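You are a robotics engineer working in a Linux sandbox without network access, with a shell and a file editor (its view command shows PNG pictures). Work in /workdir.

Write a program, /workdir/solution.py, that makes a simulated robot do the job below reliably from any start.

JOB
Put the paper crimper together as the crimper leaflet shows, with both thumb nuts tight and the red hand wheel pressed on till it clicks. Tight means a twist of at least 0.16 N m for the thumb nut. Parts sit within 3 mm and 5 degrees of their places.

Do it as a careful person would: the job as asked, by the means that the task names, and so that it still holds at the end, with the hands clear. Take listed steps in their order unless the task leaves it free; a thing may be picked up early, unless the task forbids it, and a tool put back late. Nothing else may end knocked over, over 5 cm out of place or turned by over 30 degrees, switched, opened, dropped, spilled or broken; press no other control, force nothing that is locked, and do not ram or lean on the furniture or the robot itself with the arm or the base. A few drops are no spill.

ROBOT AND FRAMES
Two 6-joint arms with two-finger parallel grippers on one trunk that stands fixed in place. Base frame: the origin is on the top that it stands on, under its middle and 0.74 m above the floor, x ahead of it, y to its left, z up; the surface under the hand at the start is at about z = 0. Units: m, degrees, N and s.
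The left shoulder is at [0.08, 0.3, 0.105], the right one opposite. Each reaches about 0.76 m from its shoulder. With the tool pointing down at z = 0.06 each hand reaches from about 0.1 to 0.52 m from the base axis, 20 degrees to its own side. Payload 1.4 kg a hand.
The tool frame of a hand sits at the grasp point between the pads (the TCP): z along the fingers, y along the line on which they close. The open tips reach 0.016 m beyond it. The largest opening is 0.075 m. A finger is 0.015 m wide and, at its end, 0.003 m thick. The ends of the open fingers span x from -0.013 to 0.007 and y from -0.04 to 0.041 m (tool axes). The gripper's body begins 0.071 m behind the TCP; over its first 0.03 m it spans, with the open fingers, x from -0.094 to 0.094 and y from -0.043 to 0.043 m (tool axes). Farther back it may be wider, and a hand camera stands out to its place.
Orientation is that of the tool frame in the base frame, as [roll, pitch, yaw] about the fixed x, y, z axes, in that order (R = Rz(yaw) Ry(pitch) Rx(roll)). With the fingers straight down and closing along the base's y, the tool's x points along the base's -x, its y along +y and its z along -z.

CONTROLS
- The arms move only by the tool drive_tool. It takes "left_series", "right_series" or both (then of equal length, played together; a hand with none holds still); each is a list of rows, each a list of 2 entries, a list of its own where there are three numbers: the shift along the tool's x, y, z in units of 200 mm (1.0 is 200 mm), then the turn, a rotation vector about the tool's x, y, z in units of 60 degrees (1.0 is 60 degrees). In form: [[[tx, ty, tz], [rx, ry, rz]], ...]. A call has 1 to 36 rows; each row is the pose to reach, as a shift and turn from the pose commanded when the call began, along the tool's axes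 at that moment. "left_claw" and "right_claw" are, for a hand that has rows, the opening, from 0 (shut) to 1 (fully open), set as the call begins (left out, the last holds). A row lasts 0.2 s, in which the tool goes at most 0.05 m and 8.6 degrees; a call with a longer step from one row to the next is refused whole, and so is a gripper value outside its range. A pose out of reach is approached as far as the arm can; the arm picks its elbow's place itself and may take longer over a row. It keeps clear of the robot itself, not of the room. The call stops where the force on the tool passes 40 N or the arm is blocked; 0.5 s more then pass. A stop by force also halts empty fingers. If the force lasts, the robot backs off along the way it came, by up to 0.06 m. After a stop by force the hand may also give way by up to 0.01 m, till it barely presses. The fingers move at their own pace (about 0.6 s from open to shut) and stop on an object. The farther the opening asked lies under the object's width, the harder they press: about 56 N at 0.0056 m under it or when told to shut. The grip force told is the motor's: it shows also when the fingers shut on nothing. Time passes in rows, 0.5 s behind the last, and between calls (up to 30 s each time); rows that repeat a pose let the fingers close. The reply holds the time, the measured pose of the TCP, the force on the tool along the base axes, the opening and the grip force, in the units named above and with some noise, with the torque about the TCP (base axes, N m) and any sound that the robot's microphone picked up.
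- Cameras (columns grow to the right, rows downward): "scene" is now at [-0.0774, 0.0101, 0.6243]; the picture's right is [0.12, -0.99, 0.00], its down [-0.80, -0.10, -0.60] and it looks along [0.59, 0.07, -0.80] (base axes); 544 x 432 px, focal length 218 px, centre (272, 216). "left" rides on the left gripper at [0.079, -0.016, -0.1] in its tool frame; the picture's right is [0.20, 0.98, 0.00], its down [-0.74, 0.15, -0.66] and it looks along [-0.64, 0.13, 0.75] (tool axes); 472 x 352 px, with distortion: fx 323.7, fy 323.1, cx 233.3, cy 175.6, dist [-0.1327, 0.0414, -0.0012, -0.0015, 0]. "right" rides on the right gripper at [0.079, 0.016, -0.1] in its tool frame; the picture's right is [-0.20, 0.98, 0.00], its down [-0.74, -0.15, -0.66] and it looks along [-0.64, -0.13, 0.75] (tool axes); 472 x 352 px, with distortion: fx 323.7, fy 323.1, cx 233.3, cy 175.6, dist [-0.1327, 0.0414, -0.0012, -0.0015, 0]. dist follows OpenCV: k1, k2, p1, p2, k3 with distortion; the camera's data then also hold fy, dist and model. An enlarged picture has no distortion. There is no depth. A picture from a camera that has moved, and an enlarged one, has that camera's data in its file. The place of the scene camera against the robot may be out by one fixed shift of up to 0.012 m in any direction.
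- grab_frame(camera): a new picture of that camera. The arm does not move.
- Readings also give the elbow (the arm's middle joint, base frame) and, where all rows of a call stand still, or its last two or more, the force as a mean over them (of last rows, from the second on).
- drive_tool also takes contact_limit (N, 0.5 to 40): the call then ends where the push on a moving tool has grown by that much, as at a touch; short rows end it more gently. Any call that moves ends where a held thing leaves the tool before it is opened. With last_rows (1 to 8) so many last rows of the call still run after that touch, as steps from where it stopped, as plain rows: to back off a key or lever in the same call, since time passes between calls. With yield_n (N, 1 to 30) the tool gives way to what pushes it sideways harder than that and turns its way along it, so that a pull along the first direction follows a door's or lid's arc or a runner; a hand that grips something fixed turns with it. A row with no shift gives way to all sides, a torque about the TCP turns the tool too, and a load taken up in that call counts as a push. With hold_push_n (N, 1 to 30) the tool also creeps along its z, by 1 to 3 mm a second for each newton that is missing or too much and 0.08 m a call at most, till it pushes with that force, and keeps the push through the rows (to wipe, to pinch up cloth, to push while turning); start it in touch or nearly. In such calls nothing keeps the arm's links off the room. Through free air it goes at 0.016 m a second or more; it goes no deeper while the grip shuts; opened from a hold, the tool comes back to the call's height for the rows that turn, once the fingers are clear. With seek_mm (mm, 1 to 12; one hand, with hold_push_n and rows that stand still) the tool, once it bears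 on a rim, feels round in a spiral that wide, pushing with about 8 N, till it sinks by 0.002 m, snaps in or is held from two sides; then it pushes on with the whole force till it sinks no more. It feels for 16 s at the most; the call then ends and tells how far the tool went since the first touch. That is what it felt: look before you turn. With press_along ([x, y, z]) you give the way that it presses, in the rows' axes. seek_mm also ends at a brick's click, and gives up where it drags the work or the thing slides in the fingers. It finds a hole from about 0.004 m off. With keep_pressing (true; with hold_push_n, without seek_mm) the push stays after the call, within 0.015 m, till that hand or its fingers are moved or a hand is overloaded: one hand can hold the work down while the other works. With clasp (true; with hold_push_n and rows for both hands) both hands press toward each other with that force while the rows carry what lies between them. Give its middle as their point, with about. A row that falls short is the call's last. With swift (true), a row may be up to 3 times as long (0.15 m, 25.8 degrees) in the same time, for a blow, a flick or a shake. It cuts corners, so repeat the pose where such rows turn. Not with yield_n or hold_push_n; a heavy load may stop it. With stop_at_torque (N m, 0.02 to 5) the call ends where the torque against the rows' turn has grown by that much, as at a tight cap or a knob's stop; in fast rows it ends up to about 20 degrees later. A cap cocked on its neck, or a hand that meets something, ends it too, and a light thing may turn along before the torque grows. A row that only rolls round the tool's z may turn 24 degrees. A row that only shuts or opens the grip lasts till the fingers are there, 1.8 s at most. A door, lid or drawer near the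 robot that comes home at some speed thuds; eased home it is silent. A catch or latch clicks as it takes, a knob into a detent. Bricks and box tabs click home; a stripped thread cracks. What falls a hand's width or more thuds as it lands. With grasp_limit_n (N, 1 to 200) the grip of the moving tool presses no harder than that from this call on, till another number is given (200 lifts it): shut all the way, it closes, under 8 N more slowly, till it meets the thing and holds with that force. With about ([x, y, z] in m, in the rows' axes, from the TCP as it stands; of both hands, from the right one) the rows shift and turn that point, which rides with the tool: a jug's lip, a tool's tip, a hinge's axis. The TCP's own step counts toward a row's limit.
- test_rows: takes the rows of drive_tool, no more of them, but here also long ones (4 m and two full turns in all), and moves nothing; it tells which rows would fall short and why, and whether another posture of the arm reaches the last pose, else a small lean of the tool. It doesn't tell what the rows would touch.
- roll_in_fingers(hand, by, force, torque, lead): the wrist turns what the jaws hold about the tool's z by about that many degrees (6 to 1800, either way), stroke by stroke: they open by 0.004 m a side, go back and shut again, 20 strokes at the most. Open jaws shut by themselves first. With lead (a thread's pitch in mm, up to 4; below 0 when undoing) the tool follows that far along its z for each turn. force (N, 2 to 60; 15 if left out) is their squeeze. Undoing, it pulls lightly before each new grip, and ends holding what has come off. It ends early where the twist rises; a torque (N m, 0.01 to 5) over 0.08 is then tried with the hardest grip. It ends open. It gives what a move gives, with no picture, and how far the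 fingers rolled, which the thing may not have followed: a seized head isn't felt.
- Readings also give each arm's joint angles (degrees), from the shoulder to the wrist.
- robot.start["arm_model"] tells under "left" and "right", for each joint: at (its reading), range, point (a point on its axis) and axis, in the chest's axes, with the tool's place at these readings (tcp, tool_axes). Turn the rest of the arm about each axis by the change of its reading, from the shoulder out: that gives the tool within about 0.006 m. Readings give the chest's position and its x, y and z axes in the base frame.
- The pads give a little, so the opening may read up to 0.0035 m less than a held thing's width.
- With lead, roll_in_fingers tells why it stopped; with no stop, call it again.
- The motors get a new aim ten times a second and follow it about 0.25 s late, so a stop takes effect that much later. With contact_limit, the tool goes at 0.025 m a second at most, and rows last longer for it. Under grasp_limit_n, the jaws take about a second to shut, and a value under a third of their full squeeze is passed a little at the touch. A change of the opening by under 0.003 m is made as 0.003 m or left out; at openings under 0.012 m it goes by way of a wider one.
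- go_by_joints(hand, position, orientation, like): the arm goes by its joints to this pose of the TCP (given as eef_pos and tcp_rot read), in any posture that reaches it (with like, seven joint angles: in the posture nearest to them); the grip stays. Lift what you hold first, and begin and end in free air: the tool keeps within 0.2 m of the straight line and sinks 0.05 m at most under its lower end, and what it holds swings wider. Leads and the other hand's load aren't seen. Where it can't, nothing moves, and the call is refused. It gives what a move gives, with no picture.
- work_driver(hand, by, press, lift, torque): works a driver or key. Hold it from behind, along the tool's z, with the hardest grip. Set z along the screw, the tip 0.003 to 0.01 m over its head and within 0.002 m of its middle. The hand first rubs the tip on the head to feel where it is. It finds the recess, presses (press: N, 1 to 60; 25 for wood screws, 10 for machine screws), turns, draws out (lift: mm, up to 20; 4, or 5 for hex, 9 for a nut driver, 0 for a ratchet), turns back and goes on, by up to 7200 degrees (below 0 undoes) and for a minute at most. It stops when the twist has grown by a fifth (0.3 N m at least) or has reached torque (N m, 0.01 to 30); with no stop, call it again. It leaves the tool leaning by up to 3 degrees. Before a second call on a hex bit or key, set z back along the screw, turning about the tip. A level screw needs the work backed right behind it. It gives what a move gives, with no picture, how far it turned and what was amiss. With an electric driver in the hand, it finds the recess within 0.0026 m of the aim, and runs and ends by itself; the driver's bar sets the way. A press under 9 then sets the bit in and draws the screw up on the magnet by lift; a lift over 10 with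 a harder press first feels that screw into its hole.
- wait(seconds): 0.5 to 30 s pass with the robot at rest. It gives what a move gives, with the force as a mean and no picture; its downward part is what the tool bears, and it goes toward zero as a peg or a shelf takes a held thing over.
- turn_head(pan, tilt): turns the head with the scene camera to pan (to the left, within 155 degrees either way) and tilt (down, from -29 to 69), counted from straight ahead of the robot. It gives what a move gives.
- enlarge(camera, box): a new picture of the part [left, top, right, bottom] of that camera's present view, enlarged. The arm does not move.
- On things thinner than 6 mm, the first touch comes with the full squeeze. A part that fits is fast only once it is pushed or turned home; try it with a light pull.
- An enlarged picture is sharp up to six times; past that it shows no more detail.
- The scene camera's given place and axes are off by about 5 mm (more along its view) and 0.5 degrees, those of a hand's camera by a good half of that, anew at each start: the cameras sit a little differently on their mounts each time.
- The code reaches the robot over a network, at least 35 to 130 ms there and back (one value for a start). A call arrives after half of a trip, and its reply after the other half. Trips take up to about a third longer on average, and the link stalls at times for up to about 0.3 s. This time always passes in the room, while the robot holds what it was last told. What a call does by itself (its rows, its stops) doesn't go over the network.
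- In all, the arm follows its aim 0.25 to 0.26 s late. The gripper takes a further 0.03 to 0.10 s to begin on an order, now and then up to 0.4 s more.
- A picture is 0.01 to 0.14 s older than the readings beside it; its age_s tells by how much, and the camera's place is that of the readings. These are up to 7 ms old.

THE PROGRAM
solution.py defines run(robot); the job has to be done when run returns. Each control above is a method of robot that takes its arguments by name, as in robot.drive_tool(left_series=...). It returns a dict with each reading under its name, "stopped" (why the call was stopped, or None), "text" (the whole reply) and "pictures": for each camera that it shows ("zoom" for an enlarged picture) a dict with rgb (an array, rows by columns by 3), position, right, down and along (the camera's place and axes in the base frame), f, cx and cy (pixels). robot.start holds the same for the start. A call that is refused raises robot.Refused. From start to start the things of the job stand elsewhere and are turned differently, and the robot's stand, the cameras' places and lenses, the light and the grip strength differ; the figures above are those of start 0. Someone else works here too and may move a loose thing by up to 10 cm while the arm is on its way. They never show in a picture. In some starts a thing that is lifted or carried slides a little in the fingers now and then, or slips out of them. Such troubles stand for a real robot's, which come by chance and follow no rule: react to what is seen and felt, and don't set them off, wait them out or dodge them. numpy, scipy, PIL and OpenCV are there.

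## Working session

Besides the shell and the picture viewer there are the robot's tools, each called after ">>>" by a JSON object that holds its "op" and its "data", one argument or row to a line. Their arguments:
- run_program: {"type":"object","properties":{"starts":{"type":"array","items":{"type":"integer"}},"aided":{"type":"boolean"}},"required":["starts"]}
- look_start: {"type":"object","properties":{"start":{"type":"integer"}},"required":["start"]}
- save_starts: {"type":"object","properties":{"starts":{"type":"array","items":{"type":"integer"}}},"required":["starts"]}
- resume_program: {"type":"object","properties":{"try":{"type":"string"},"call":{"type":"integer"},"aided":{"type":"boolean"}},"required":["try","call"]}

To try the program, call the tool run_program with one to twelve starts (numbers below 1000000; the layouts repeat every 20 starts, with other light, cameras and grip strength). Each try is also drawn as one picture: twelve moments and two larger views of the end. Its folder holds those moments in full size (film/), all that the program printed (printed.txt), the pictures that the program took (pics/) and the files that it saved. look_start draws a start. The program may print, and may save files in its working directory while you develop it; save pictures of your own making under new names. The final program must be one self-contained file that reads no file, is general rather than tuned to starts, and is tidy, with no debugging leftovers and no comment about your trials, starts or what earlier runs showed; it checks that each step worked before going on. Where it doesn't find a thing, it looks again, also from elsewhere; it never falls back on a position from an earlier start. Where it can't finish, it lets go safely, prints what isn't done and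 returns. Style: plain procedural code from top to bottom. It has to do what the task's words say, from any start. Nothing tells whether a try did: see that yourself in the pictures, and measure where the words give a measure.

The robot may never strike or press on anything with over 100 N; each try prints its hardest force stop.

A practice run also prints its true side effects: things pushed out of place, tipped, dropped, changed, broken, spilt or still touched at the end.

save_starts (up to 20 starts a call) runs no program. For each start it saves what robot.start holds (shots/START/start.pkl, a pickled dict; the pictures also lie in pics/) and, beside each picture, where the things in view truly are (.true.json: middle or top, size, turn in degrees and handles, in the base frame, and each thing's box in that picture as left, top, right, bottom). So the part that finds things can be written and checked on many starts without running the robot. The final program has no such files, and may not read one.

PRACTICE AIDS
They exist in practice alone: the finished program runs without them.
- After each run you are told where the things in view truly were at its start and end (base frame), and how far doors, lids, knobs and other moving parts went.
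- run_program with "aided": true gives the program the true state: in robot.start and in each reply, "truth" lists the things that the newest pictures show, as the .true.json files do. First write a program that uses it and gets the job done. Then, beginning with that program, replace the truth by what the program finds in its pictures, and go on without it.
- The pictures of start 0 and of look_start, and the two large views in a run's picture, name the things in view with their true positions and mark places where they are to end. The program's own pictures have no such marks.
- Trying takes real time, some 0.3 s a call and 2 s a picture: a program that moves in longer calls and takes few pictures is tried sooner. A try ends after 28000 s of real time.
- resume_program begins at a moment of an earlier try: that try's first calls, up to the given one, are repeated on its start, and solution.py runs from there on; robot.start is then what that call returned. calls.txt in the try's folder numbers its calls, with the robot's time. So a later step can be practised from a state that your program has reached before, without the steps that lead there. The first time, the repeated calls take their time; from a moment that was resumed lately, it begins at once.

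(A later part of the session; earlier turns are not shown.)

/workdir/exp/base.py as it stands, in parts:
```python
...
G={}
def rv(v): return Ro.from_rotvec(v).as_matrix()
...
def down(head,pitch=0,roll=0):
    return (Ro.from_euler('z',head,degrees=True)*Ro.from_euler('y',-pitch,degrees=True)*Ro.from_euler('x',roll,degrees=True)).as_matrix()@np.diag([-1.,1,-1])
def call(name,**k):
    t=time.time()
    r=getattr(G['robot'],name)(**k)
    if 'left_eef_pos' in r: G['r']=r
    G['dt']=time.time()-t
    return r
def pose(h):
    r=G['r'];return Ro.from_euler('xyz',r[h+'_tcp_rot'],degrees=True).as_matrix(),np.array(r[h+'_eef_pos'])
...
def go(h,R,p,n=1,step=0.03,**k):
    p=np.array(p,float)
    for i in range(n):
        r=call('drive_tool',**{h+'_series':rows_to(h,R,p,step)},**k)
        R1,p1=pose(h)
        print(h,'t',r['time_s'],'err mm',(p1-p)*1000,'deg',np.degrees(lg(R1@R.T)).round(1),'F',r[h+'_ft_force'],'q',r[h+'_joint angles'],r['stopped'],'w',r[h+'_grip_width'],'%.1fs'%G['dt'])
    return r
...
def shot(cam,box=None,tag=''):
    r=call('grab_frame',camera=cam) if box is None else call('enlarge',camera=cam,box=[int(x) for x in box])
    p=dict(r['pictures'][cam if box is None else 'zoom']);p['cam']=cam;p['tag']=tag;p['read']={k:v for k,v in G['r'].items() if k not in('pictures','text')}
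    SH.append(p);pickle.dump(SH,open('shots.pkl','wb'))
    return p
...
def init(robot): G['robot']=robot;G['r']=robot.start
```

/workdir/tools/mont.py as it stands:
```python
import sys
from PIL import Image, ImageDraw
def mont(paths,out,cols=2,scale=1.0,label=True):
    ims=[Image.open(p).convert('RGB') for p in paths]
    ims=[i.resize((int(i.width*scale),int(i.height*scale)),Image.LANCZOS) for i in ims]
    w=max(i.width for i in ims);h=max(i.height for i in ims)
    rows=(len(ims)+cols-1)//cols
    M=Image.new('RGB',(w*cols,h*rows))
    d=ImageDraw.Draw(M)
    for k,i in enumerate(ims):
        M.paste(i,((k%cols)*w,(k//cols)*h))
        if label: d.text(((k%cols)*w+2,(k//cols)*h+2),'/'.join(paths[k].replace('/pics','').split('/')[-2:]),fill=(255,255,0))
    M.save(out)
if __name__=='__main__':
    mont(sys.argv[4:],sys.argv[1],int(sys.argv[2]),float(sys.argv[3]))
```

```bash
cd /workdir; cut -c1-200 runs/004_start8/printed.txt | head -52; ls runs/004_start8 runs/004_start8/pics; python3 tools/mont.py view/a.png 3 1.3 $(ls runs/004_start8/pics/*.png | tail -n +4)
```

```text
right t 1.6 err mm [-0.3  3.1  2.6] deg [0.6 0.4 0.3] F [3.5, 0.3, 3.4] q [0.3, 1.3, 0.0, 91.6, 77.6, 89.4, 0.1] None w 0.0749 1.3s
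right t 2.8 err mm [ 0.5  0.2 -2.2] deg [ 0.2  0.4 -0.2] F [6.4, 0.8, 4.3] q [-0.1, 1.2, 0.0, 92.7, 76.5, 89.8, 0.1] None w 0.0749 1.1s
time_s: 2.8
left_eef_pos: [0.3982, 0.2931, 0.1133]
left_tcp_rot: [-179.2, -0.5, -179.7]
left_ft_force: [0.1, 0.1, -0.6]
left_mean force: [0.12, -0.24, 0.01]
left_wrist_torque: [0.02, -0.01, 0.03]
left_grip_width: 0.0749
left_grip_force: 0.1
left_joint angles: [0.7, 25.1, 0.0, 76.6, 78.8, 89.2, 0.9]
left_elbow: [0.192, 0.298, 0.3439]
right_eef_pos: [0.3305, -0.2998, 0.1678]
right_tcp_rot: [179.8, 9.6, 179.8]
right_ft_force: [6.4, 0.8, 4.3]
right_mean force: [5.11, 1.12, 4.1]
right_wrist_torque: [0.06, 0.08, 0.0]
right_grip_width: 0.0749
right_grip_force: 0.0
right_joint angles: [-0.1, 1.2, 0.0, 92.7, 76.5, 89.8, 0.1]
right_elbow: [0.0861, -0.2999, 0.369]
right joints allow a turn about the tool's z of: [120.0, -120.0]
chest position: [-0.0001, 0.0, 0.105]
chest axes: [[1.0, 0.0, 0.0], [0.0, 1.0, 0.0], [0.0, 0.0, 1.0]]
head pan, tilt: [2.9, 54.2]
['stopped', 'text', 'time_s', 'left_eef_pos', 'left_tcp_rot', 'left_ft_force', 'left_mean force', 'left_wrist_torque', 'left_grip_width', 'left_grip_force', 'left_joint angles', 'left_elbow', 'right_e
right t 5.5 err mm [-5.6 -7.  -5.3] deg [-0.9  0.5 -0.5] F [-2.1, -2.7, -2.3] q [45.0, -1.1, 0.0, 98.7, 63.5, 90.5, 0.3] None w 0.0749 2.2s
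right t 6.7 err mm [ 0.6 -1.8 -1.6] deg [-0.3 -0.2 -0.1] F [-4.0, -5.1, -5.0] q [44.9, -0.2, 0.0, 97.0, 63.2, 90.4, -0.1] None w 0.0749 1.7s
right t 7.9 err mm [2.3 0.8 0.5] deg [-0.1 -0.5 -0. ] F [-3.2, -4.4, -4.3] q [45.0, 0.2, 0.0, 96.2, 63.2, 90.3, -0.1] None w 0.0749 1.1s
rel [1. 0. 0.] (0, 0, 0) -> [1.1 0.1 1. ] [ 0.14 -0.14 -0.1 ] F [-4.1, -3.6, -4.7] T [0.01, 0.01, -0.08] None w 0.0749 0.0 t 9.2
rel [1. 0. 0.] (0, 0, 0) -> [0.8 1.2 0. ] [0. 0. 0.] F [-4.3, -4.2, -4.2] T [0.02, 0.04, -0.04] None w 0.0749 0.1 t 10.4
rel [1. 0. 0.] (0, 0, 0) -> [0.1 0.1 0.1] [0. 0. 0.] F [-4.8, -4.6, -5.3] T [-0.01, 0.0, -0.05] None w 0.0749 0.0 t 11.6
rel [1. 0. 0.] (0, 0, 0) -> [ 0.8 -0.6  0.1] [ 0.07 -0.07  0.1 ] F [-4.9, -3.8, -4.8] T [-0.03, 0.01, -0.08] None w 0.0749 0.0 t 12.8
rel [-1.  0.  0.] (0, 0, 0) -> [-0.1  0.2  0.1] [0. 0. 0.] F [-5.2, -5.0, -4.5] T [-0.02, 0.01, -0.06] None w 0.0749 0.0 t 13.9
rel [-1.  0.  0.] (0, 0, 0) -> [-0.2  0.3  0.1] [ 0.  -0.   0.1] F [-2.2, -2.6, -3.6] T [-0.03, 0.01, -0.08] None w 0.0749 0.0 t 15.1
rel [-1.  0.  0.] (0, 0, 0) -> [-0.4  0.3  0.2] [0. 0. 0.] F [-2.8, -2.9, -2.0] T [0.0, 0.02, -0.05] None w 0.0749 0.0 t 16.3
rel [-1.  0.  0.] (0, 0, 0) -> [-0.2  0.4  0.1] [-0.   0.   0.1] F [-2.3, -2.1, -2.2] T [0.0, 0.01, -0.01] None w 0.0749 0.1 t 17.5
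rel [-1.  0.  0.] (0, 0, 0) -> [0.  0.  0.1] [ 0.07 -0.07  0.  ] F [-1.4, -1.9, -1.7] T [-0.01, 0.04, -0.03] None w 0.0749 0.1 t 18.6
rel [-1.  0.  0.] (0, 0, 0) -> [0.1 0.4 0.1] [0. 0. 0.] F [0.7, -0.2, 0.0] T [-0.01, 0.02, -0.01] None w 0.0749 0.1 t 19.8
rel [0. 1. 0.] (0, 0, 0) -> [-0.4  0.5  0. ] [-0.  -0.   0.1] F [0.4, -0.6, -0.5] T [-0.02, 0.02, 0.02] None w 0.0749 0.0 t 21.0
rel [0. 1. 0.] (0, 0, 0) -> [-0.6  0.3 -0.1] [ 0.  -0.   0.1] F [-0.9, -2.1, -3.0] T [-0.02, -0.04, 0.03] None w 0.0749 0.0 t 22.2
rel [0. 1. 0.] (0, 0, 0) -> [-0.6  0.9  0.1] [-0.   0.   0.2] F [-2.4, -3.3, -2.8] T [0.0, 0.03, 0.08] None w 0.0749 0.1 t 23.4
rel [0. 1. 0.] (0, 0, 0) -> [-0.5  0.6  0. ] [-0.   0.   0.1] F [-1.9, -3.8, -2.7] T [-0.01, 0.0, 0.06] None w 0.0749 0.1 t 24.5
rel [ 0. -1.  0.] (0, 0, 0) -> [0.  0.  0.1] [0. 0. 0.] F [-1.9, -3.2, -2.8] T [-0.02, 0.01, 0.05] None w 0.0749 0.0 t 25.7
rel [ 0. -1.  0.] (0, 0, 0) -> [0.1 0.  0.1] [0. 0. 0.] F [-1.3, -1.7, -1.7] T [-0.02, -0.01, 0.07] None w 0.0749 0.0 t 26.9
rel [ 0. -1.  0.] (0, 0, 0) -> [ 0.2 -0.2  0.1] [0. 0. 0.] F [-0.8, -1.5, -1.8] T [-0.03, 0.0, 0.03] None w 0.0749 0.0 t 28.1
rel [ 0. -1.  0.] (0, 0, 0) -> [ 0.4 -0.4 -0.1] [ 0.07 -0.07 -0.1 ] F [-0.5, -1.2, -1.9] T [0.02, 0.02, 0.04] None w 0.0749 0.0 t 29.3
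rel [ 0. -1.  0.] (0, 0, 0) -> [ 0.2 -0.3  0. ] [-0.   0.  -0.1] F [1.4, 1.7, 0.9] T [-0.02, 0.01, -0.02] None w 0.0749 0.1 t 30.4
rel [ 0. -1.  0.] (0, 0, 0) -> [ 0.1 -0.1  0. ] [0. 0. 0.] F [1.6, 1.8, 1.2] T [0.0, 0.02, -0.01] None w 0.0749 0.0 t 31.6
rel [0. 0. 1.] (0, 0, 0) -> [ 0.  -0.1  0. ] [0. 0. 0.] F [1.0, 0.6, 0.5] T [-0.01, 0.05, -0.04] None w 0.0749 0.1 t 32.8
rel [0. 0. 1.] (0, 0, 0) -> [0. 0. 0.] [0. 0. 0.] F [0.0, 0.7, -0.3] T [0.0, -0.03, -0.02] None w 0.0749 0.0 t 34.0
rel [0. 0. 1.] (0, 0, 0) -> [0.1 0.  0.1] [0. 0. 0.] F [-0.2, 0.0, -1.7] T [0.04, 0.0, -0.02] None w 0.0749 0.0 t 35.1
runs/004_start8:
calls.txt
film
film.png
pics
printed.txt
shots.pkl
solution.py

runs/004_start8/pics:
000_left.json
000_left.png
000_right.json
000_right.png
000_scene.json
000_scene.png
007_right.json
007_right.png
008_zoom.json
008_zoom.png
047_zoom.json
047_zoom.png
051_right.json
051_right.png
055_right.json
055_right.png
059_left.json
059_left.png
062_left.json
062_left.png
```

View /workdir/view/a.png

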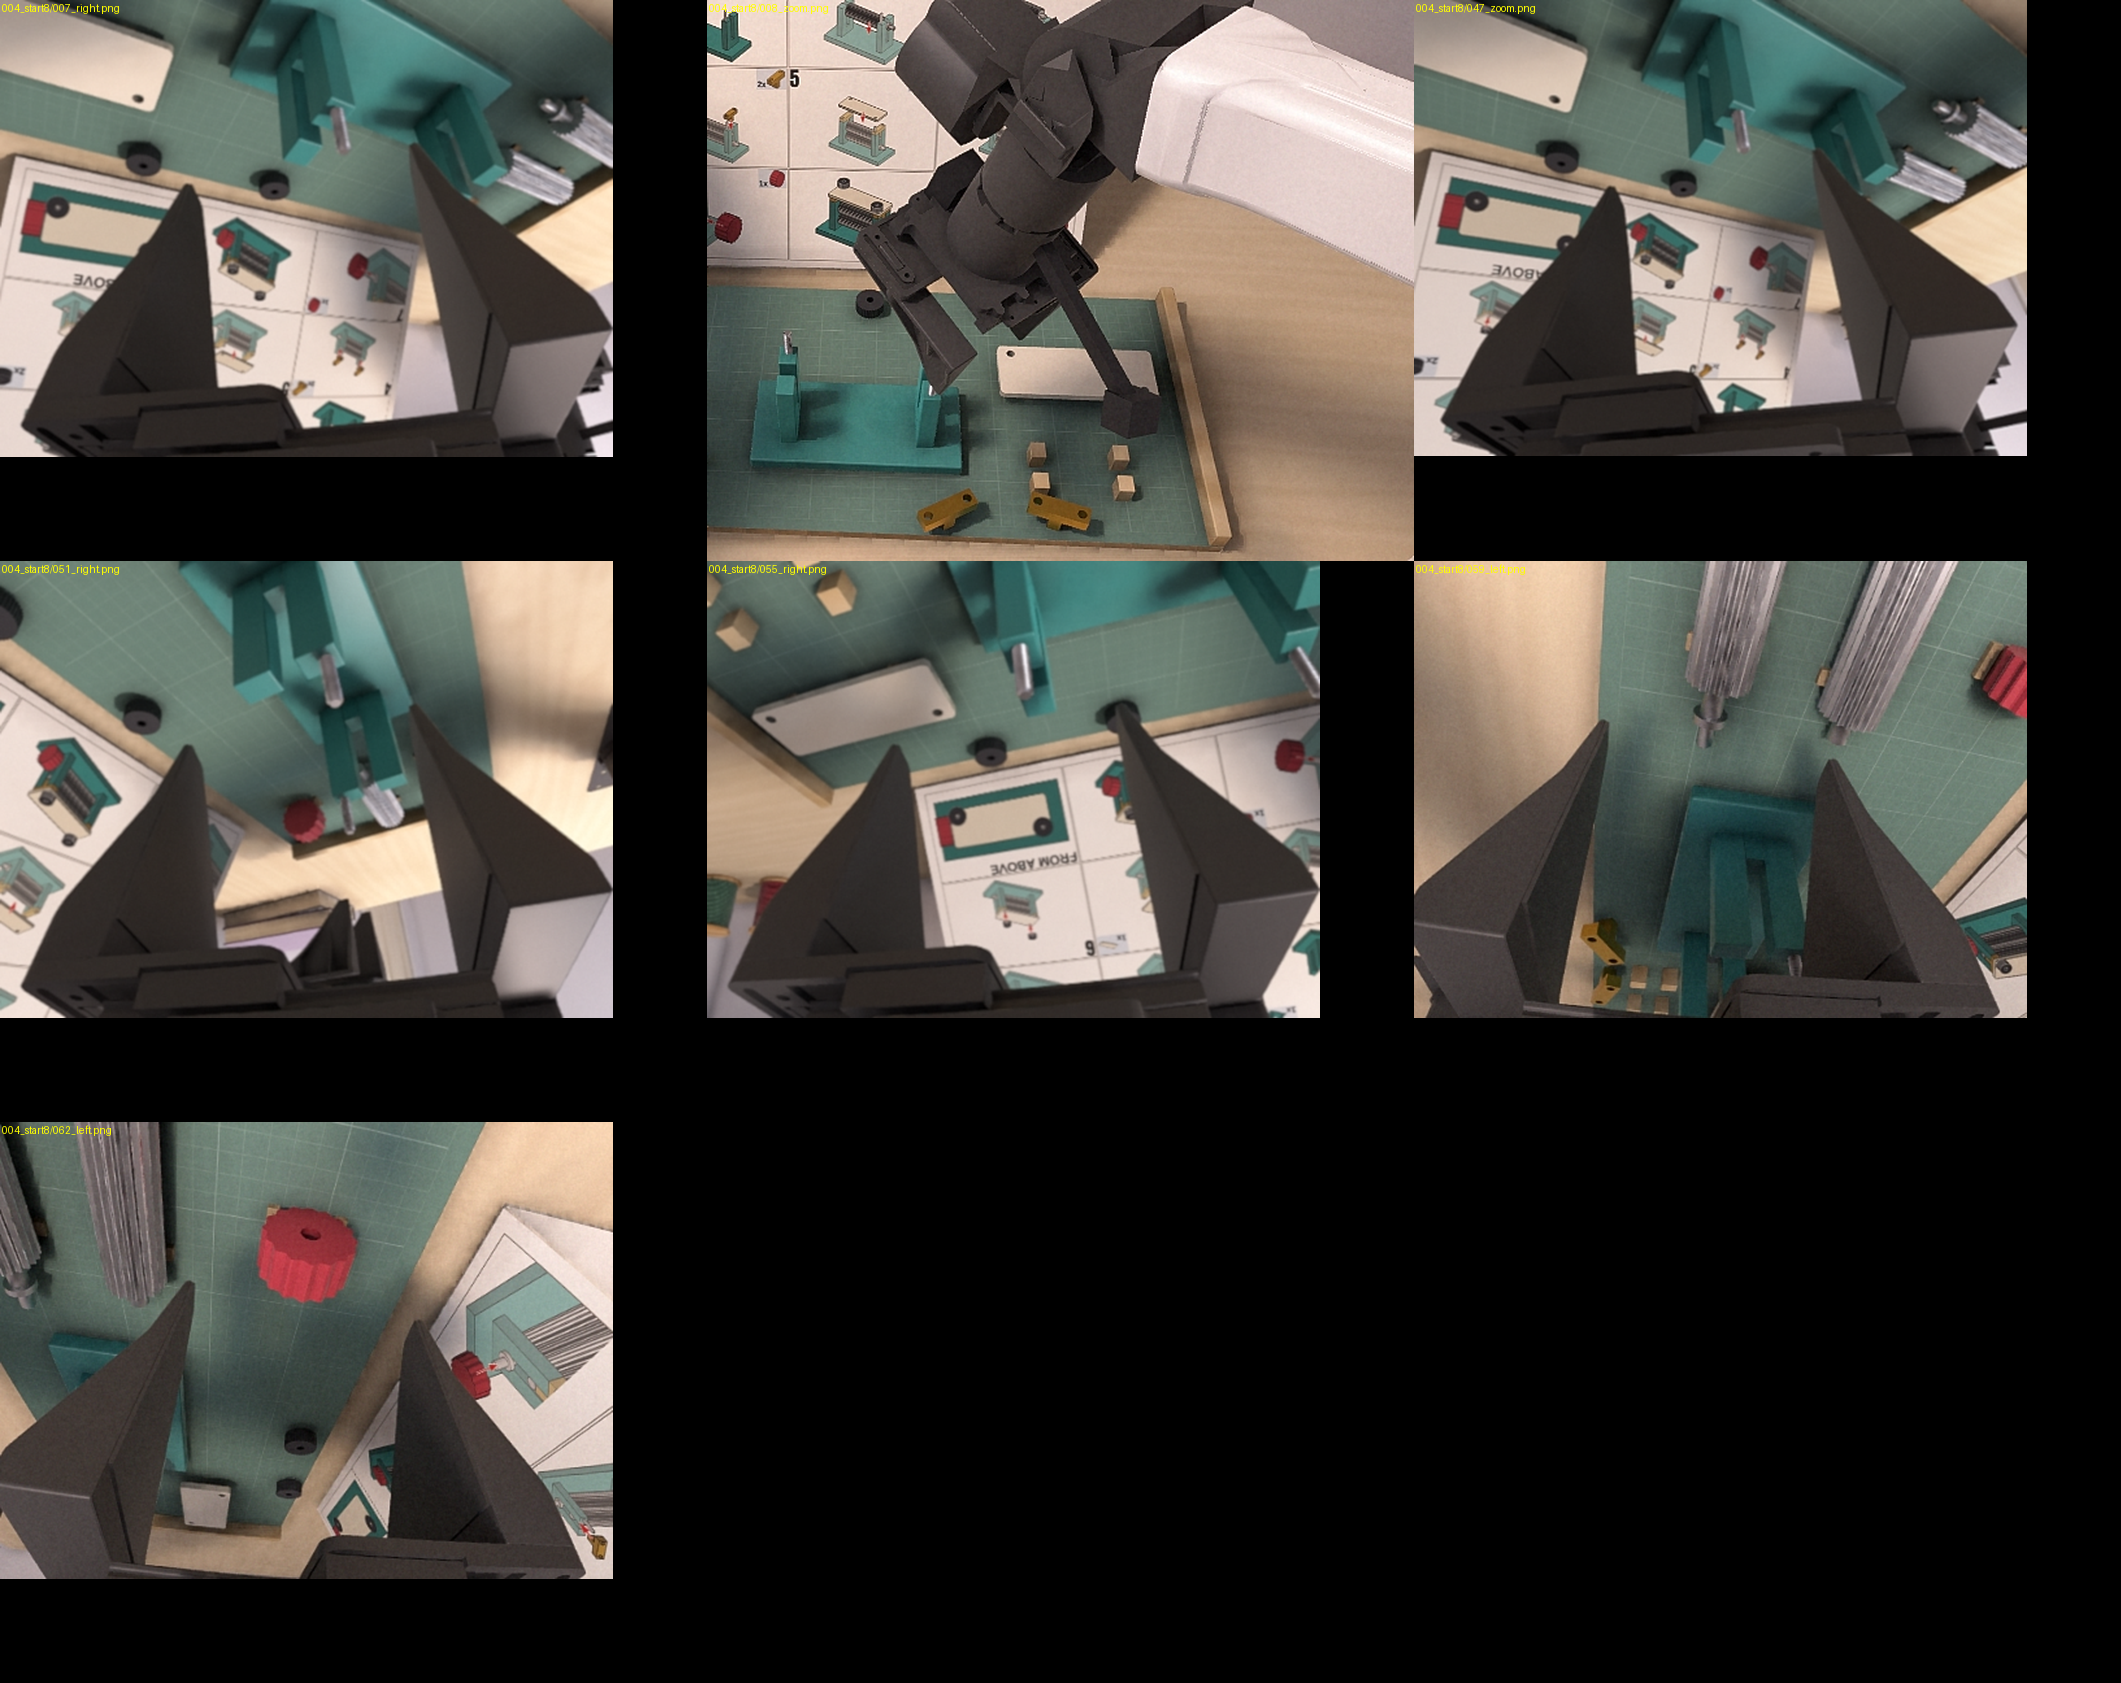

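```bash
cd /workdir; cat >> exp/base.py <<'E'
JJ=[0,1,3,4,5,6]
def fk(h,q):
    m=G['robot'].start['arm_model'][h] if 'arm_model' in G['robot'].start else G['am'][h];R=np.eye(3);t=np.zeros(3);ax=[];pt=[];CH=np.array([0,0,0.105])
    for k,j in enumerate(JJ):
        a=np.array(m['axis'][j]);p=np.array(m['point'][j])+CH
        ax.append(R@a);pt.append(R@p+t)
        r=rv(a/np.linalg.norm(a)*np.radians(q[k]-m['at'][j]))
        t=t+R@(p-r@p);R=R@r
    return R@np.array(m['tool_axes']).T,R@(np.array(m['tcp'])+CH)+t,np.array(ax),np.array(pt)
def joints(h): return np.array(G['r'][h+'_joint angles'])[JJ]
def proj(p,P):
    d=np.array(P)-p['position'];z=d@p['along']
    return p['cx']+p['f']*(d@p['right'])/z, p['cy']+p['f']*(d@p['down'])/z
def aim(h,head,pitch,P,dist):
    R=down(head,pitch);s=1 if h=='left' else -1
    c=np.array([0.079,-0.016*s,-0.1]);a=np.array([-0.56,0.10*s,0.82])
    return R,np.array(P)-R@(c+a*dist)
E
cat > exp/e2.py <<'E'
def run(robot):
    init(robot)
    sc=robot.start['pictures']['scene']
    for P,w in [((0.305,0.055,0.07),36),((0.305,-0.055,0.07),36),((0.305,0,0.05),75),((0.265,0.15,0.02),40),((0.265,0.22,0.02),40),((0.3,0.19,0.02),70),((0.404,0.186,0.03),40),((0.363,-0.186,0.02),60),((0.269,-0.18,0.02),60),((0.33,0,0.01),230)]:
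        u,v=proj(sc,P);shot('scene',[u-w/2,v-w*0.4,u+w/2,v+w*0.4])
    go('right',down(0,10),[0.33,-0.3,0.16],1)
    go('right',down(45,20),[0.28,-0.12,0.15],1)
    log=[]
    for j in range(6):
        q=joints('right');R,p,ax,pt=fk('right',q)
        amp=[0.4,0.4,0.4,0.8,0.8,0.8][j]
        seq=[1]*7+[-1]*12+[1]*5
        out=[]
        for s in seq:
            dq=np.radians(amp*s)
            d=R.T@np.cross(ax[j],p-pt[j])*dq;w=R.T@ax[j]*amp*s
            r=call('drive_tool',right_series=[[list(d/0.2),list(w/60)]]*2)
            out.append(joints('right')-q)
            log.append((j,s*amp,{k:v for k,v in r.items() if k not in('pictures','text','truth')}))
        print(j,np.array(out)[:,j].round(1).tolist(),np.abs(np.array(out)).max(0).round(1))
    pickle.dump(log,open('log.pkl','wb'))
    for h,head,pitch,P,d in [('right',45,15,(0.305,-0.055,0.09),0.2),('right',90,25,(0.305,-0.055,0.08),0.19),('right',0,15,(0.305,-0.055,0.09),0.2),('right',60,5,(0.305,0,0.05),0.27),('right',20,-10,(0.227,-0.156,0.023),0.17),('right',100,-5,(0.227,-0.156,0.023),0.17),('right',30,0,(0.446,-0.114,0.02),0.17),('right',30,0,(0.363,-0.186,0.02),0.2),
        ('left',-90,10,(0.404,0.186,0.03),0.17),('left',-30,0,(0.265,0.14,0.024),0.17),('left',0,0,(0.3,0.19,0.024),0.22),('left',-90,30,(0.265,0.25,0.024),0.19),('left',-60,15,(0.305,0.055,0.09),0.2)]:
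        if h=='left' and pose('right')[1][1]>-0.25: go('right',down(0,10),[0.33,-0.3,0.16],1)
        R,p=aim(h,head,pitch,P,d)
        R0,p0=pose(h)
        if np.linalg.norm((p0-p)[:2])>0.06 and p0[2]<0.13: go(h,R0,[p0[0],p0[1],0.14])
        go(h,R,p,1)
        a=shot(h);u,v=proj(a,P)
        u=np.clip(u,100,372);v=np.clip(v,75,277)
        shot(h,[u-100,v-75,u+100,v+75])
E
cat exp/base.py exp/e2.py > solution.py
```

```text
(no output)
```

>>> {"op": "run_program", "data": {
  "starts": [8],
  "aided": true
}}

```text
start 8: the program ran to its end; ended at 199 s after 203 calls; force stops 0; side effects: none; picture: runs/005_start8/film.png
truly, at the start (base frame, m): driving roller middle [0.265, 0.19, 0.024], turned 10.0 degrees; idler roller middle [0.327, 0.196, 0.024], turned -5.0 degrees; pressure block middle [0.227, -0.156, 0.023], turned -17.0 degrees; pressure block middle [0.224, -0.071, 0.023], turned 29.0 degrees; bridge plate middle [0.363, -0.186, 0.023], turned -90.0 degrees; thumb nut middle [0.446, -0.114, 0.017], turned 22.0 degrees; thumb nut middle [0.438, -0.008, 0.017], turned 16.0 degrees; hand wheel middle [0.404, 0.186, 0.03], turned -180.0 degrees; crimper stand middle [0.305, 0.0, 0.064], turned -90.0 degrees; crimper project board middle [0.337, 0.0, 0.014], turned -90.0 degrees; crimper leaflet middle [0.589, 0.005, 0.133], turned -89.0 degrees; purple scrapbook album middle [0.617, 0.575, 0.048], turned -95.0 degrees; grey scrapbook album middle [0.617, 0.575, 0.016], turned -87.0 degrees; red twine spool middle [0.677, -0.53, 0.04], turned 90.0 degrees; green twine spool middle [0.637, -0.61, 0.04], turned 90.0 degrees
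truly, at the end (base frame, m): driving roller middle [0.265, 0.19, 0.024], turned 10.0 degrees; idler roller middle [0.327, 0.196, 0.024], turned -5.0 degrees; pressure block middle [0.227, -0.156, 0.023], turned -17.0 degrees; pressure block middle [0.224, -0.071, 0.023], turned 29.0 degrees; bridge plate middle [0.363, -0.186, 0.023], turned -90.0 degrees; thumb nut middle [0.446, -0.114, 0.017], turned 22.0 degrees; thumb nut middle [0.438, -0.008, 0.017], turned 16.0 degrees; hand wheel middle [0.404, 0.186, 0.03], turned -180.0 degrees; crimper stand middle [0.305, 0.0, 0.064], turned -90.0 degrees; crimper project board middle [0.337, 0.0, 0.014], turned -90.0 degrees; crimper leaflet middle [0.589, 0.005, 0.133], turned -89.0 degrees; red twine spool middle [0.677, -0.53, 0.04], turned 90.0 degrees
.0749 4.2s
right t 159.2 err mm [ 3.0793 -0.6477  0.5546] deg [-0.7 -1.4 -1.7] F [-4.2, -4.6, -5.2] q [51.3, 12.9, 0.0, 80.3, 81.5, 90.9, -7.1] None w 0.0749 3.0s
right t 161.7 err mm [ 0.1046 18.3768 11.9855] deg [5.3 0.4 4.6] F [0.8, 6.0, 8.7] q [37.9, 6.5, 0.0, 111.0, 69.6, 83.2, 12.5] None w 0.0749 2.6s
right t 165.5 err mm [ -4.6213 -16.5149  -8.662 ] deg [-5.5  1.9 -4.4] F [4.0, 3.3, 1.0] q [48.9, 0.7, 0.0, 122.8, 65.5, 95.6, -46.4] None w 0.0749 4.8s
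right t 167.3 err mm [-1.8 -2.  -6.4] deg [-0.   0.   0.4] F [-0.8, -0.4, -4.7] q [49.0, -3.1, 0.0, 108.3, 83.8, 95.6, -46.7] None w 0.0749 1.6s
right t 170.6 err mm [ 1.4296  0.734  15.2   ] deg [-0.1 -2.2  1.5] F [-11.1, -5.8, -2.2] q [26.6, 42.5, 0.0, 57.6, 78.1, 91.1, -4.8] None w 0.0749 3.5s
right t 171.9 err mm [  4.2   1.8 -27.5] deg [ 0.6 -1.2 -0.1] F [-11.1, -6.8, -4.8] q [26.6, 44.0, 0.0, 46.1, 86.6, 91.1, -4.8] None w 0.0749 1.1s
right t 173.8 err mm [-5.0212  1.0359 -4.5   ] deg [-1.5  2.7 -1. ] F [6.8, 3.2, 1.4] q [22.2, 16.2, 0.0, 97.0, 69.8, 90.4, -6.8] None w 0.0749 1.8s
right t 176.2 err mm [-1.4 -3.6 -8.3] deg [0.1 0.7 1.2] F [0.2, 0.4, -4.1] q [-0.7, 0.5, 0.0, 97.2, 73.0, 89.6, -1.8] None w 0.0749 2.0s
left t 177.4 err mm [-0.4 -0.2 -0.8] deg [ 0.  -0.5  0. ] F [-6.3, -0.3, -4.2] q [0.6, 25.1, 0.0, 70.5, 84.3, 89.2, 0.9] None w 0.0749 1.5s
left t 181.6 err mm [ 0.4     4.8044 -5.0883] deg [1.1 1.8 1.4] F [8.6, -1.5, 1.1] q [16.6, 21.1, 0.0, 93.0, 64.8, 81.0, -71.8] None w 0.0749 3.4s
left t 183.5 err mm [-2.1  1.  -4.3] deg [-0.1 -0.2 -0.2] F [-0.1, 0.2, -3.7] q [16.5, 19.7, 0.0, 77.9, 81.1, 80.9, -72.0] None w 0.0749 1.5s
left t 186.5 err mm [-0.0704 -2.734   6.5   ] deg [-0.9  0.2 -1.7] F [6.4, -2.8, 0.8] q [37.6, 4.9, 0.0, 112.1, 62.7, 89.1, 5.9] None w 0.0749 2.8s
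left t 188.9 err mm [-3.4 -1.5 -4.9] deg [-0.4 -0.2 -0.9] F [1.5, -0.9, -2.6] q [26.4, -1.7, 0.0, 112.1, 69.3, 89.7, 25.6] None w 0.0749 2.1s
left t 190.5 err mm [-0.5  0.1  0. ] deg [0.  0.1 0.4] F [1.0, 0.0, -3.6] q [26.4, -2.0, 0.0, 103.2, 78.6, 89.7, 25.8] None w 0.0749 1.3s
left t 194.7 err mm [ 6.1     4.6709 10.6758] deg [ 1.8 -2.2  1.1] F [0.3, -2.5, 1.2] q [-12.9, -12.0, 0.0, 127.9, 68.3, 62.0, -103.4] None w 0.0749 4.1s
left t 196.5 err mm [-5.9  0.6 -9.1] deg [-0.7  2.3 -0.1] F [0.7, -3.7, -3.0] q [-13.6, -12.1, 0.0, 114.1, 85.0, 61.9, -104.3] None w 0.0749 1.7s
left t 199.2 err mm [-1.2159  1.8498  5.9218] deg [-0.9 -0.6 -0.8] F [-3.6, 4.6, -5.4] q [43.0, 0.4, 0.0, 98.0, 66.1, 85.2, -17.2] None w 0.0749 3.6s
```

```bash
cd /workdir; grep -E '^[0-5] \[' runs/005_start8/printed.txt; ls runs/005_start8/pics/*.png | tail -n +4 | xargs -n1 basename | tr '\n' ' '; python3 tools/mont.py view/a.png 4 1.0 $(ls runs/005_start8/pics/*zoom.png | tail -n 13 | head -12)
```

```text
0 [0.3, 0.8, 1.2, 1.6, 2.1, 2.5, 2.9, 2.8, 2.6, 2.4, 2.1, 1.2, 1.2, 0.9, 0.4, -0.4, -0.4, -1.0, -1.3, -1.3, -1.0, -0.9, -0.2, -0.2] [2.9 0.1 0.4 0.3 0.1 0.2]
1 [0.0, 0.2, 0.2, 0.7, 0.8, 1.3, 1.9, 1.9, 1.9, 1.8, 1.8, 1.5, 1.2, 1.1, 0.3, 0.0, -0.8, -0.8, -1.1, -1.1, -1.1, -1.1, -1.1, -0.8] [0.3 1.9 0.2 0.1 0.1 0. ]
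2 [0.0, 0.0, 0.5, 1.0, 1.3, 1.5, 2.0, 2.0, 2.0, 2.0, 1.9, 1.7, 1.7, 1.3, 0.9, 0.6, -0.1, -0.1, -0.4, -0.5, -0.5, -0.5, -0.5, -0.4] [0.1 0.2 2.  0.  0.1 0.1]
3 [0.0, 0.0, 0.9, 1.8, 2.7, 3.5, 4.2, 4.2, 4.1, 3.6, 3.0, 2.1, 1.4, 0.4, -0.3, -1.2, -1.9, -3.0, -3.7, -3.6, -3.6, -2.9, -2.2, -1.5] [0.1 0.1 0.2 4.2 0.1 0. ]
4 [0.1, 0.7, 1.4, 2.4, 2.9, 3.8, 4.6, 4.6, 4.5, 4.2, 3.0, 2.1, 1.8, 0.7, -0.3, -0.7, -1.8, -2.0, -3.0, -3.0, -2.9, -2.6, -1.7, -0.8] [0.2 0.1 0.2 0.4 4.6 0.1]
5 [0.1, 0.8, 1.7, 2.1, 3.1, 3.9, 4.7, 4.7, 4.6, 3.7, 2.9, 2.2, 1.6, 0.4, -0.2, -1.0, -1.8, -2.8, -3.6, -3.7, -3.4, -2.5, -1.6, -0.7] [0.2 0.  0.1 0.1 0.4 4.7]
001_zoom.png 002_zoom.png 003_zoom.png 004_zoom.png 005_zoom.png 006_zoom.png 007_zoom.png 008_zoom.png 009_zoom.png 010_zoom.png 182_right.png 183_zoom.png 185_right.png 186_zoom.png 190_right.png 191_zoom.png 193_right.png 194_zoom.png 196_right.png 197_zoom.png 200_right.png 201_zoom.png 204_right.png 205_zoom.png 208_right.png 209_zoom.png 214_left.png 215_zoom.png 219_left.png 220_zoom.png 222_left.png 223_zoom.png 226_left.png 227_zoom.png 231_left.png 232_zoom.png 
```

View /workdir/view/a.png

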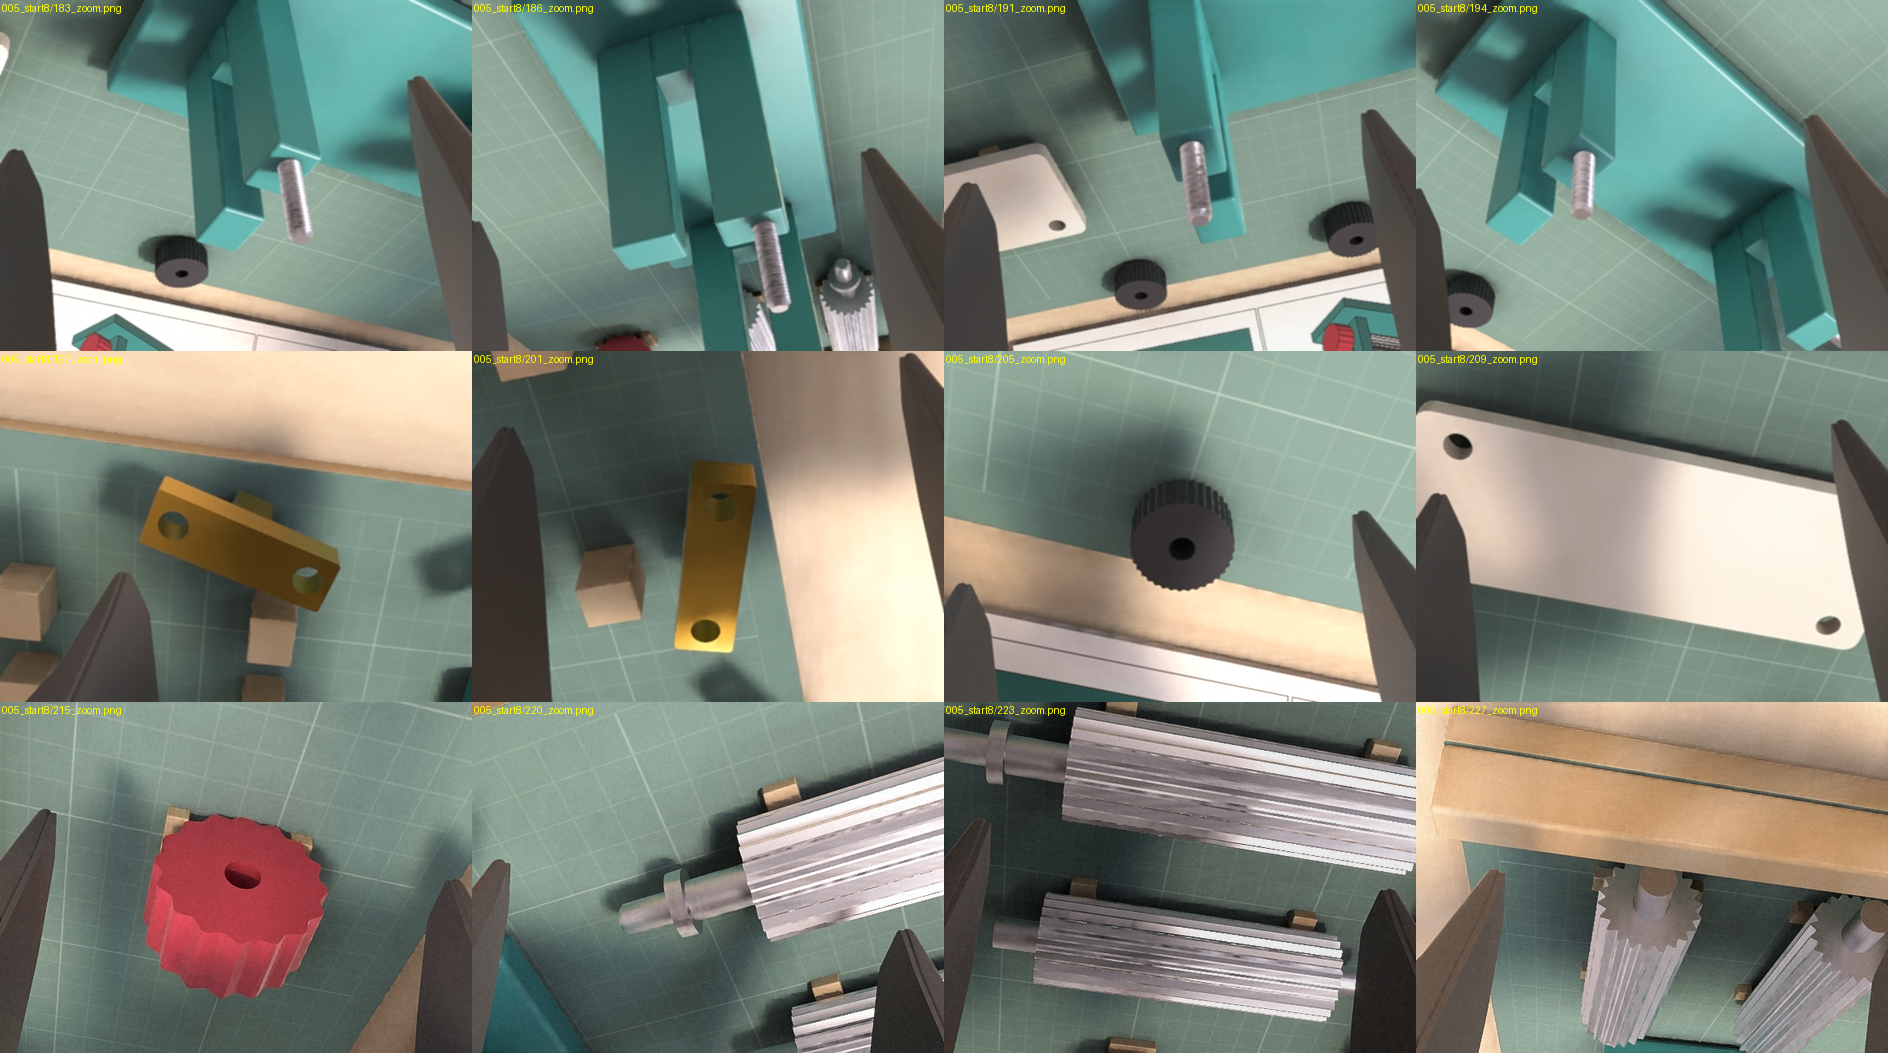

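```bash
cd /workdir; mkdir -p src; cat > src/10_geom.py <<'E'
import cv2
import numpy as np
from scipy.ndimage import map_coordinates
from scipy.spatial import ConvexHull
from scipy.spatial.transform import Rotation

MM = 0.001
X, Y, Z = np.eye(3)


# ---------------------------------------------------------------- poses (4 x 4 matrices)

def pose(place=(0, 0, 0), axes=np.eye(3)):
    T = np.eye(4)
    T[:3, :3], T[:3, 3] = axes, place
    return T


def spin(vector):
    return Rotation.from_rotvec(vector).as_matrix()


def turn(axis, degrees):
    return spin(np.radians(degrees) * unit(axis))


def rotvec(axes):
    return Rotation.from_matrix(axes).as_rotvec()


def unit(v):
    return np.asarray(v, float) / np.maximum(np.linalg.norm(v, axis=-1, keepdims=True), 1e-12)


def inverse(T):
    return pose(-T[:3, :3].T @ T[:3, 3], T[:3, :3].T)


def carry(T, points):
    return np.asarray(points) @ T[:3, :3].T + T[:3, 3]


def shifted(T, by):
    return pose(T[:3, 3] + by, T[:3, :3])


def gap(A, B):
    """Shift and turn, in the outer frame's axes, that lead from pose A to pose B."""
    return np.r_[B[:3, 3] - A[:3, 3], rotvec(B[:3, :3] @ A[:3, :3].T)]


def stepped(T, step):
    return pose(T[:3, 3] + step[:3], spin(step[3:]) @ T[:3, :3])


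def angle(a, b):
    return np.degrees(np.arccos(np.clip(unit(a) @ unit(b), -1, 1)))
E
cat > src/20_shapes.py <<'E'


# ---------------------------------------------------------------- shapes made of convex solids

def ring(radius, x=0.0, y=0.0, sides=32):
    a = np.arange(sides) * 2 * np.pi / sides
    return np.c_[x + radius * np.cos(a), y + radius * np.sin(a)]


def prism(outline, low, high):
    """Corners of an upright prism; lengths in mm."""
    return np.array([[x, y, z] for z in (low, high) for x, y in outline]) * MM


def box(x0, x1, y0, y1, low, high):
    return prism([(x0, y0), (x1, y0), (x1, y1), (x0, y1)], low, high)


def planes_of(corners):
    return np.unique(ConvexHull(corners).equations.round(8), axis=0)


def edges_of(corners, spacing):
    """Points on a convex solid's edges: place, direction and the two faces' normals."""
    hull, rows = ConvexHull(corners), []
    for i, (face, others) in enumerate(zip(hull.simplices, hull.neighbors)):
        for k, j in enumerate(others):
            n1, n2 = hull.equations[i, :3], hull.equations[j, :3]
            if j > i and n1 @ n2 < 0.9999:
                a, b = corners[np.delete(face, k)]
                count = max(1, int(np.linalg.norm(b - a) / spacing))
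                rows += [np.r_[a + (b - a) * (s + 0.5) / count, unit(b - a), n1, n2] for s in range(count)]
    return np.array(rows)


def hole(radius, x, y, z, facing):
    """Edge points of a hole's rim in a level face that looks up (1) or down (-1)."""
    out = np.c_[ring(1, sides=24), np.zeros(24)]
    return np.c_[(np.array([x, y, z]) + radius * out) * MM, np.cross(Z, out), np.tile(facing * Z, (24, 2))]


def shape(solids, spacing, marks=()):
    """A thing as the fitter sees it: its solids' planes and the edge points that no other solid covers."""
    planes = [planes_of(s) for s in solids]
    edges = list(marks)
    for i, solid in enumerate(solids):
        e = edges_of(solid, spacing * MM)
        for j, p in enumerate(planes):
            if j != i:
                e = e[(e[:, :3] @ p[:, :3].T + p[:, 3]).max(1) > 1e-5]
        edges.append(e)
    return {"planes": planes, "edges": np.vstack(edges), "corners": np.vstack(solids)}


def hidden(points, eye, things):
    """Which points the things, given as (shape, pose), hide from the eye."""
    out = np.zeros(len(points), bool)
    for form, T in things:
        back = inverse(T)
        start, rays = carry(back, eye), (points - eye) @ T[:3, :3]
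        for p in form["planes"]:
            height, rate = p[:, :3] @ start + p[:, 3] + 1e-4, rays @ p[:, :3].T
            t = -height / np.where(np.abs(rate) < 1e-12, 1e-12, rate)
            enter = np.where(rate < 0, t, 0).max(1)
            leave = np.where(rate >= 0, t, 1).min(1)
            out |= np.maximum(enter, 0) < np.minimum(leave, 1)
    return out
E
cat > tools/cal0.py <<'E'
import sys,pickle
exec(open('/workdir/src/10_geom.py').read());exec(open('/workdir/src/20_shapes.py').read())
np.set_printoptions(precision=3,suppress=True,linewidth=170)
def campose(p):
    R=np.c_[p['right'],p['down'],p['along']];u,_,v=np.linalg.svd(R)
    return pose(p['position'],u@v)
def pj(p,P):
    return np.c_[p['cx']+p['f']*P[:,0]/P[:,2],p['cy']+p['f']*P[:,1]/P[:,2]]
def vis(form,T,others=()):
    e=form['edges'];P=carry(T,e[:,:3]);R=T[:3,:3]
    a=((e[:,6:9]@R.T)*P).sum(1)<0;b=((e[:,9:12]@R.T)*P).sum(1)<0
    sharp=((e[:,6:9]*e[:,9:12]).sum(1)<0.9)|((e[:,6:9]*e[:,9:12]).sum(1)>0.9999)
    k=np.where(sharp,a|b,a!=b)&(P[:,2]>0.02)
    k[k]=~hidden(P[k],np.zeros(3),[(form,T)]+list(others))
    return k
def draw(p,items,s=2):
    im=cv2.resize(np.ascontiguousarray(p['rgb'][:,:,::-1]),None,fx=s,fy=s,interpolation=cv2.INTER_CUBIC)
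    for form,T in items:
        k=vis(form,T);uv=pj(p,carry(T,form['edges'][k,:3]))*s
        for u,v in uv:
            if 0<=u<im.shape[1] and 0<=v<im.shape[0]: im[int(v),int(u)]=(0,0,255);im[int(v),max(0,int(u)-1)]=(0,255,255)
    return im
def tile(ims,cols,out):
    h=max(i.shape[0] for i in ims);w=max(i.shape[1] for i in ims);r=(len(ims)+cols-1)//cols
    M=np.zeros((h*r,w*cols,3),np.uint8)
    for k,i in enumerate(ims): M[k//cols*h:k//cols*h+i.shape[0],k%cols*w:k%cols*w+i.shape[1]]=i
    cv2.imwrite(out,M)
def stand(hb=22,yp=55,ty=7,xs=5,xo=23,zt=92,zs=38,xst=16,rs=3,ztop=118,bx=40,by=85):
    S=[box(-bx,bx,-by,by,10,hb)]
    for s in(-1,1):
        S+=[box(xs,xo,s*yp-ty,s*yp+ty,hb,zt),box(-xo,-xs,s*yp-ty,s*yp+ty,hb,zt),box(-xs,xs,s*yp-ty,s*yp+ty,hb,zs),prism(ring(rs,s*xst,s*yp,16),zt,ztop)]
    return S
if __name__=='__main__':
    SH=pickle.load(open('/workdir/runs/005_start8/shots.pkl','rb'))
    f=shape(stand(),1.5)
    tile([draw(SH[i],[(f,inverse(campose(SH[i]))@pose((0.305,0,0)))],1.25) for i in [0,1,2,11,13,17]],3,'/workdir/view/a.png')
E
python3 tools/cal0.py
```

```text
(no output)
```

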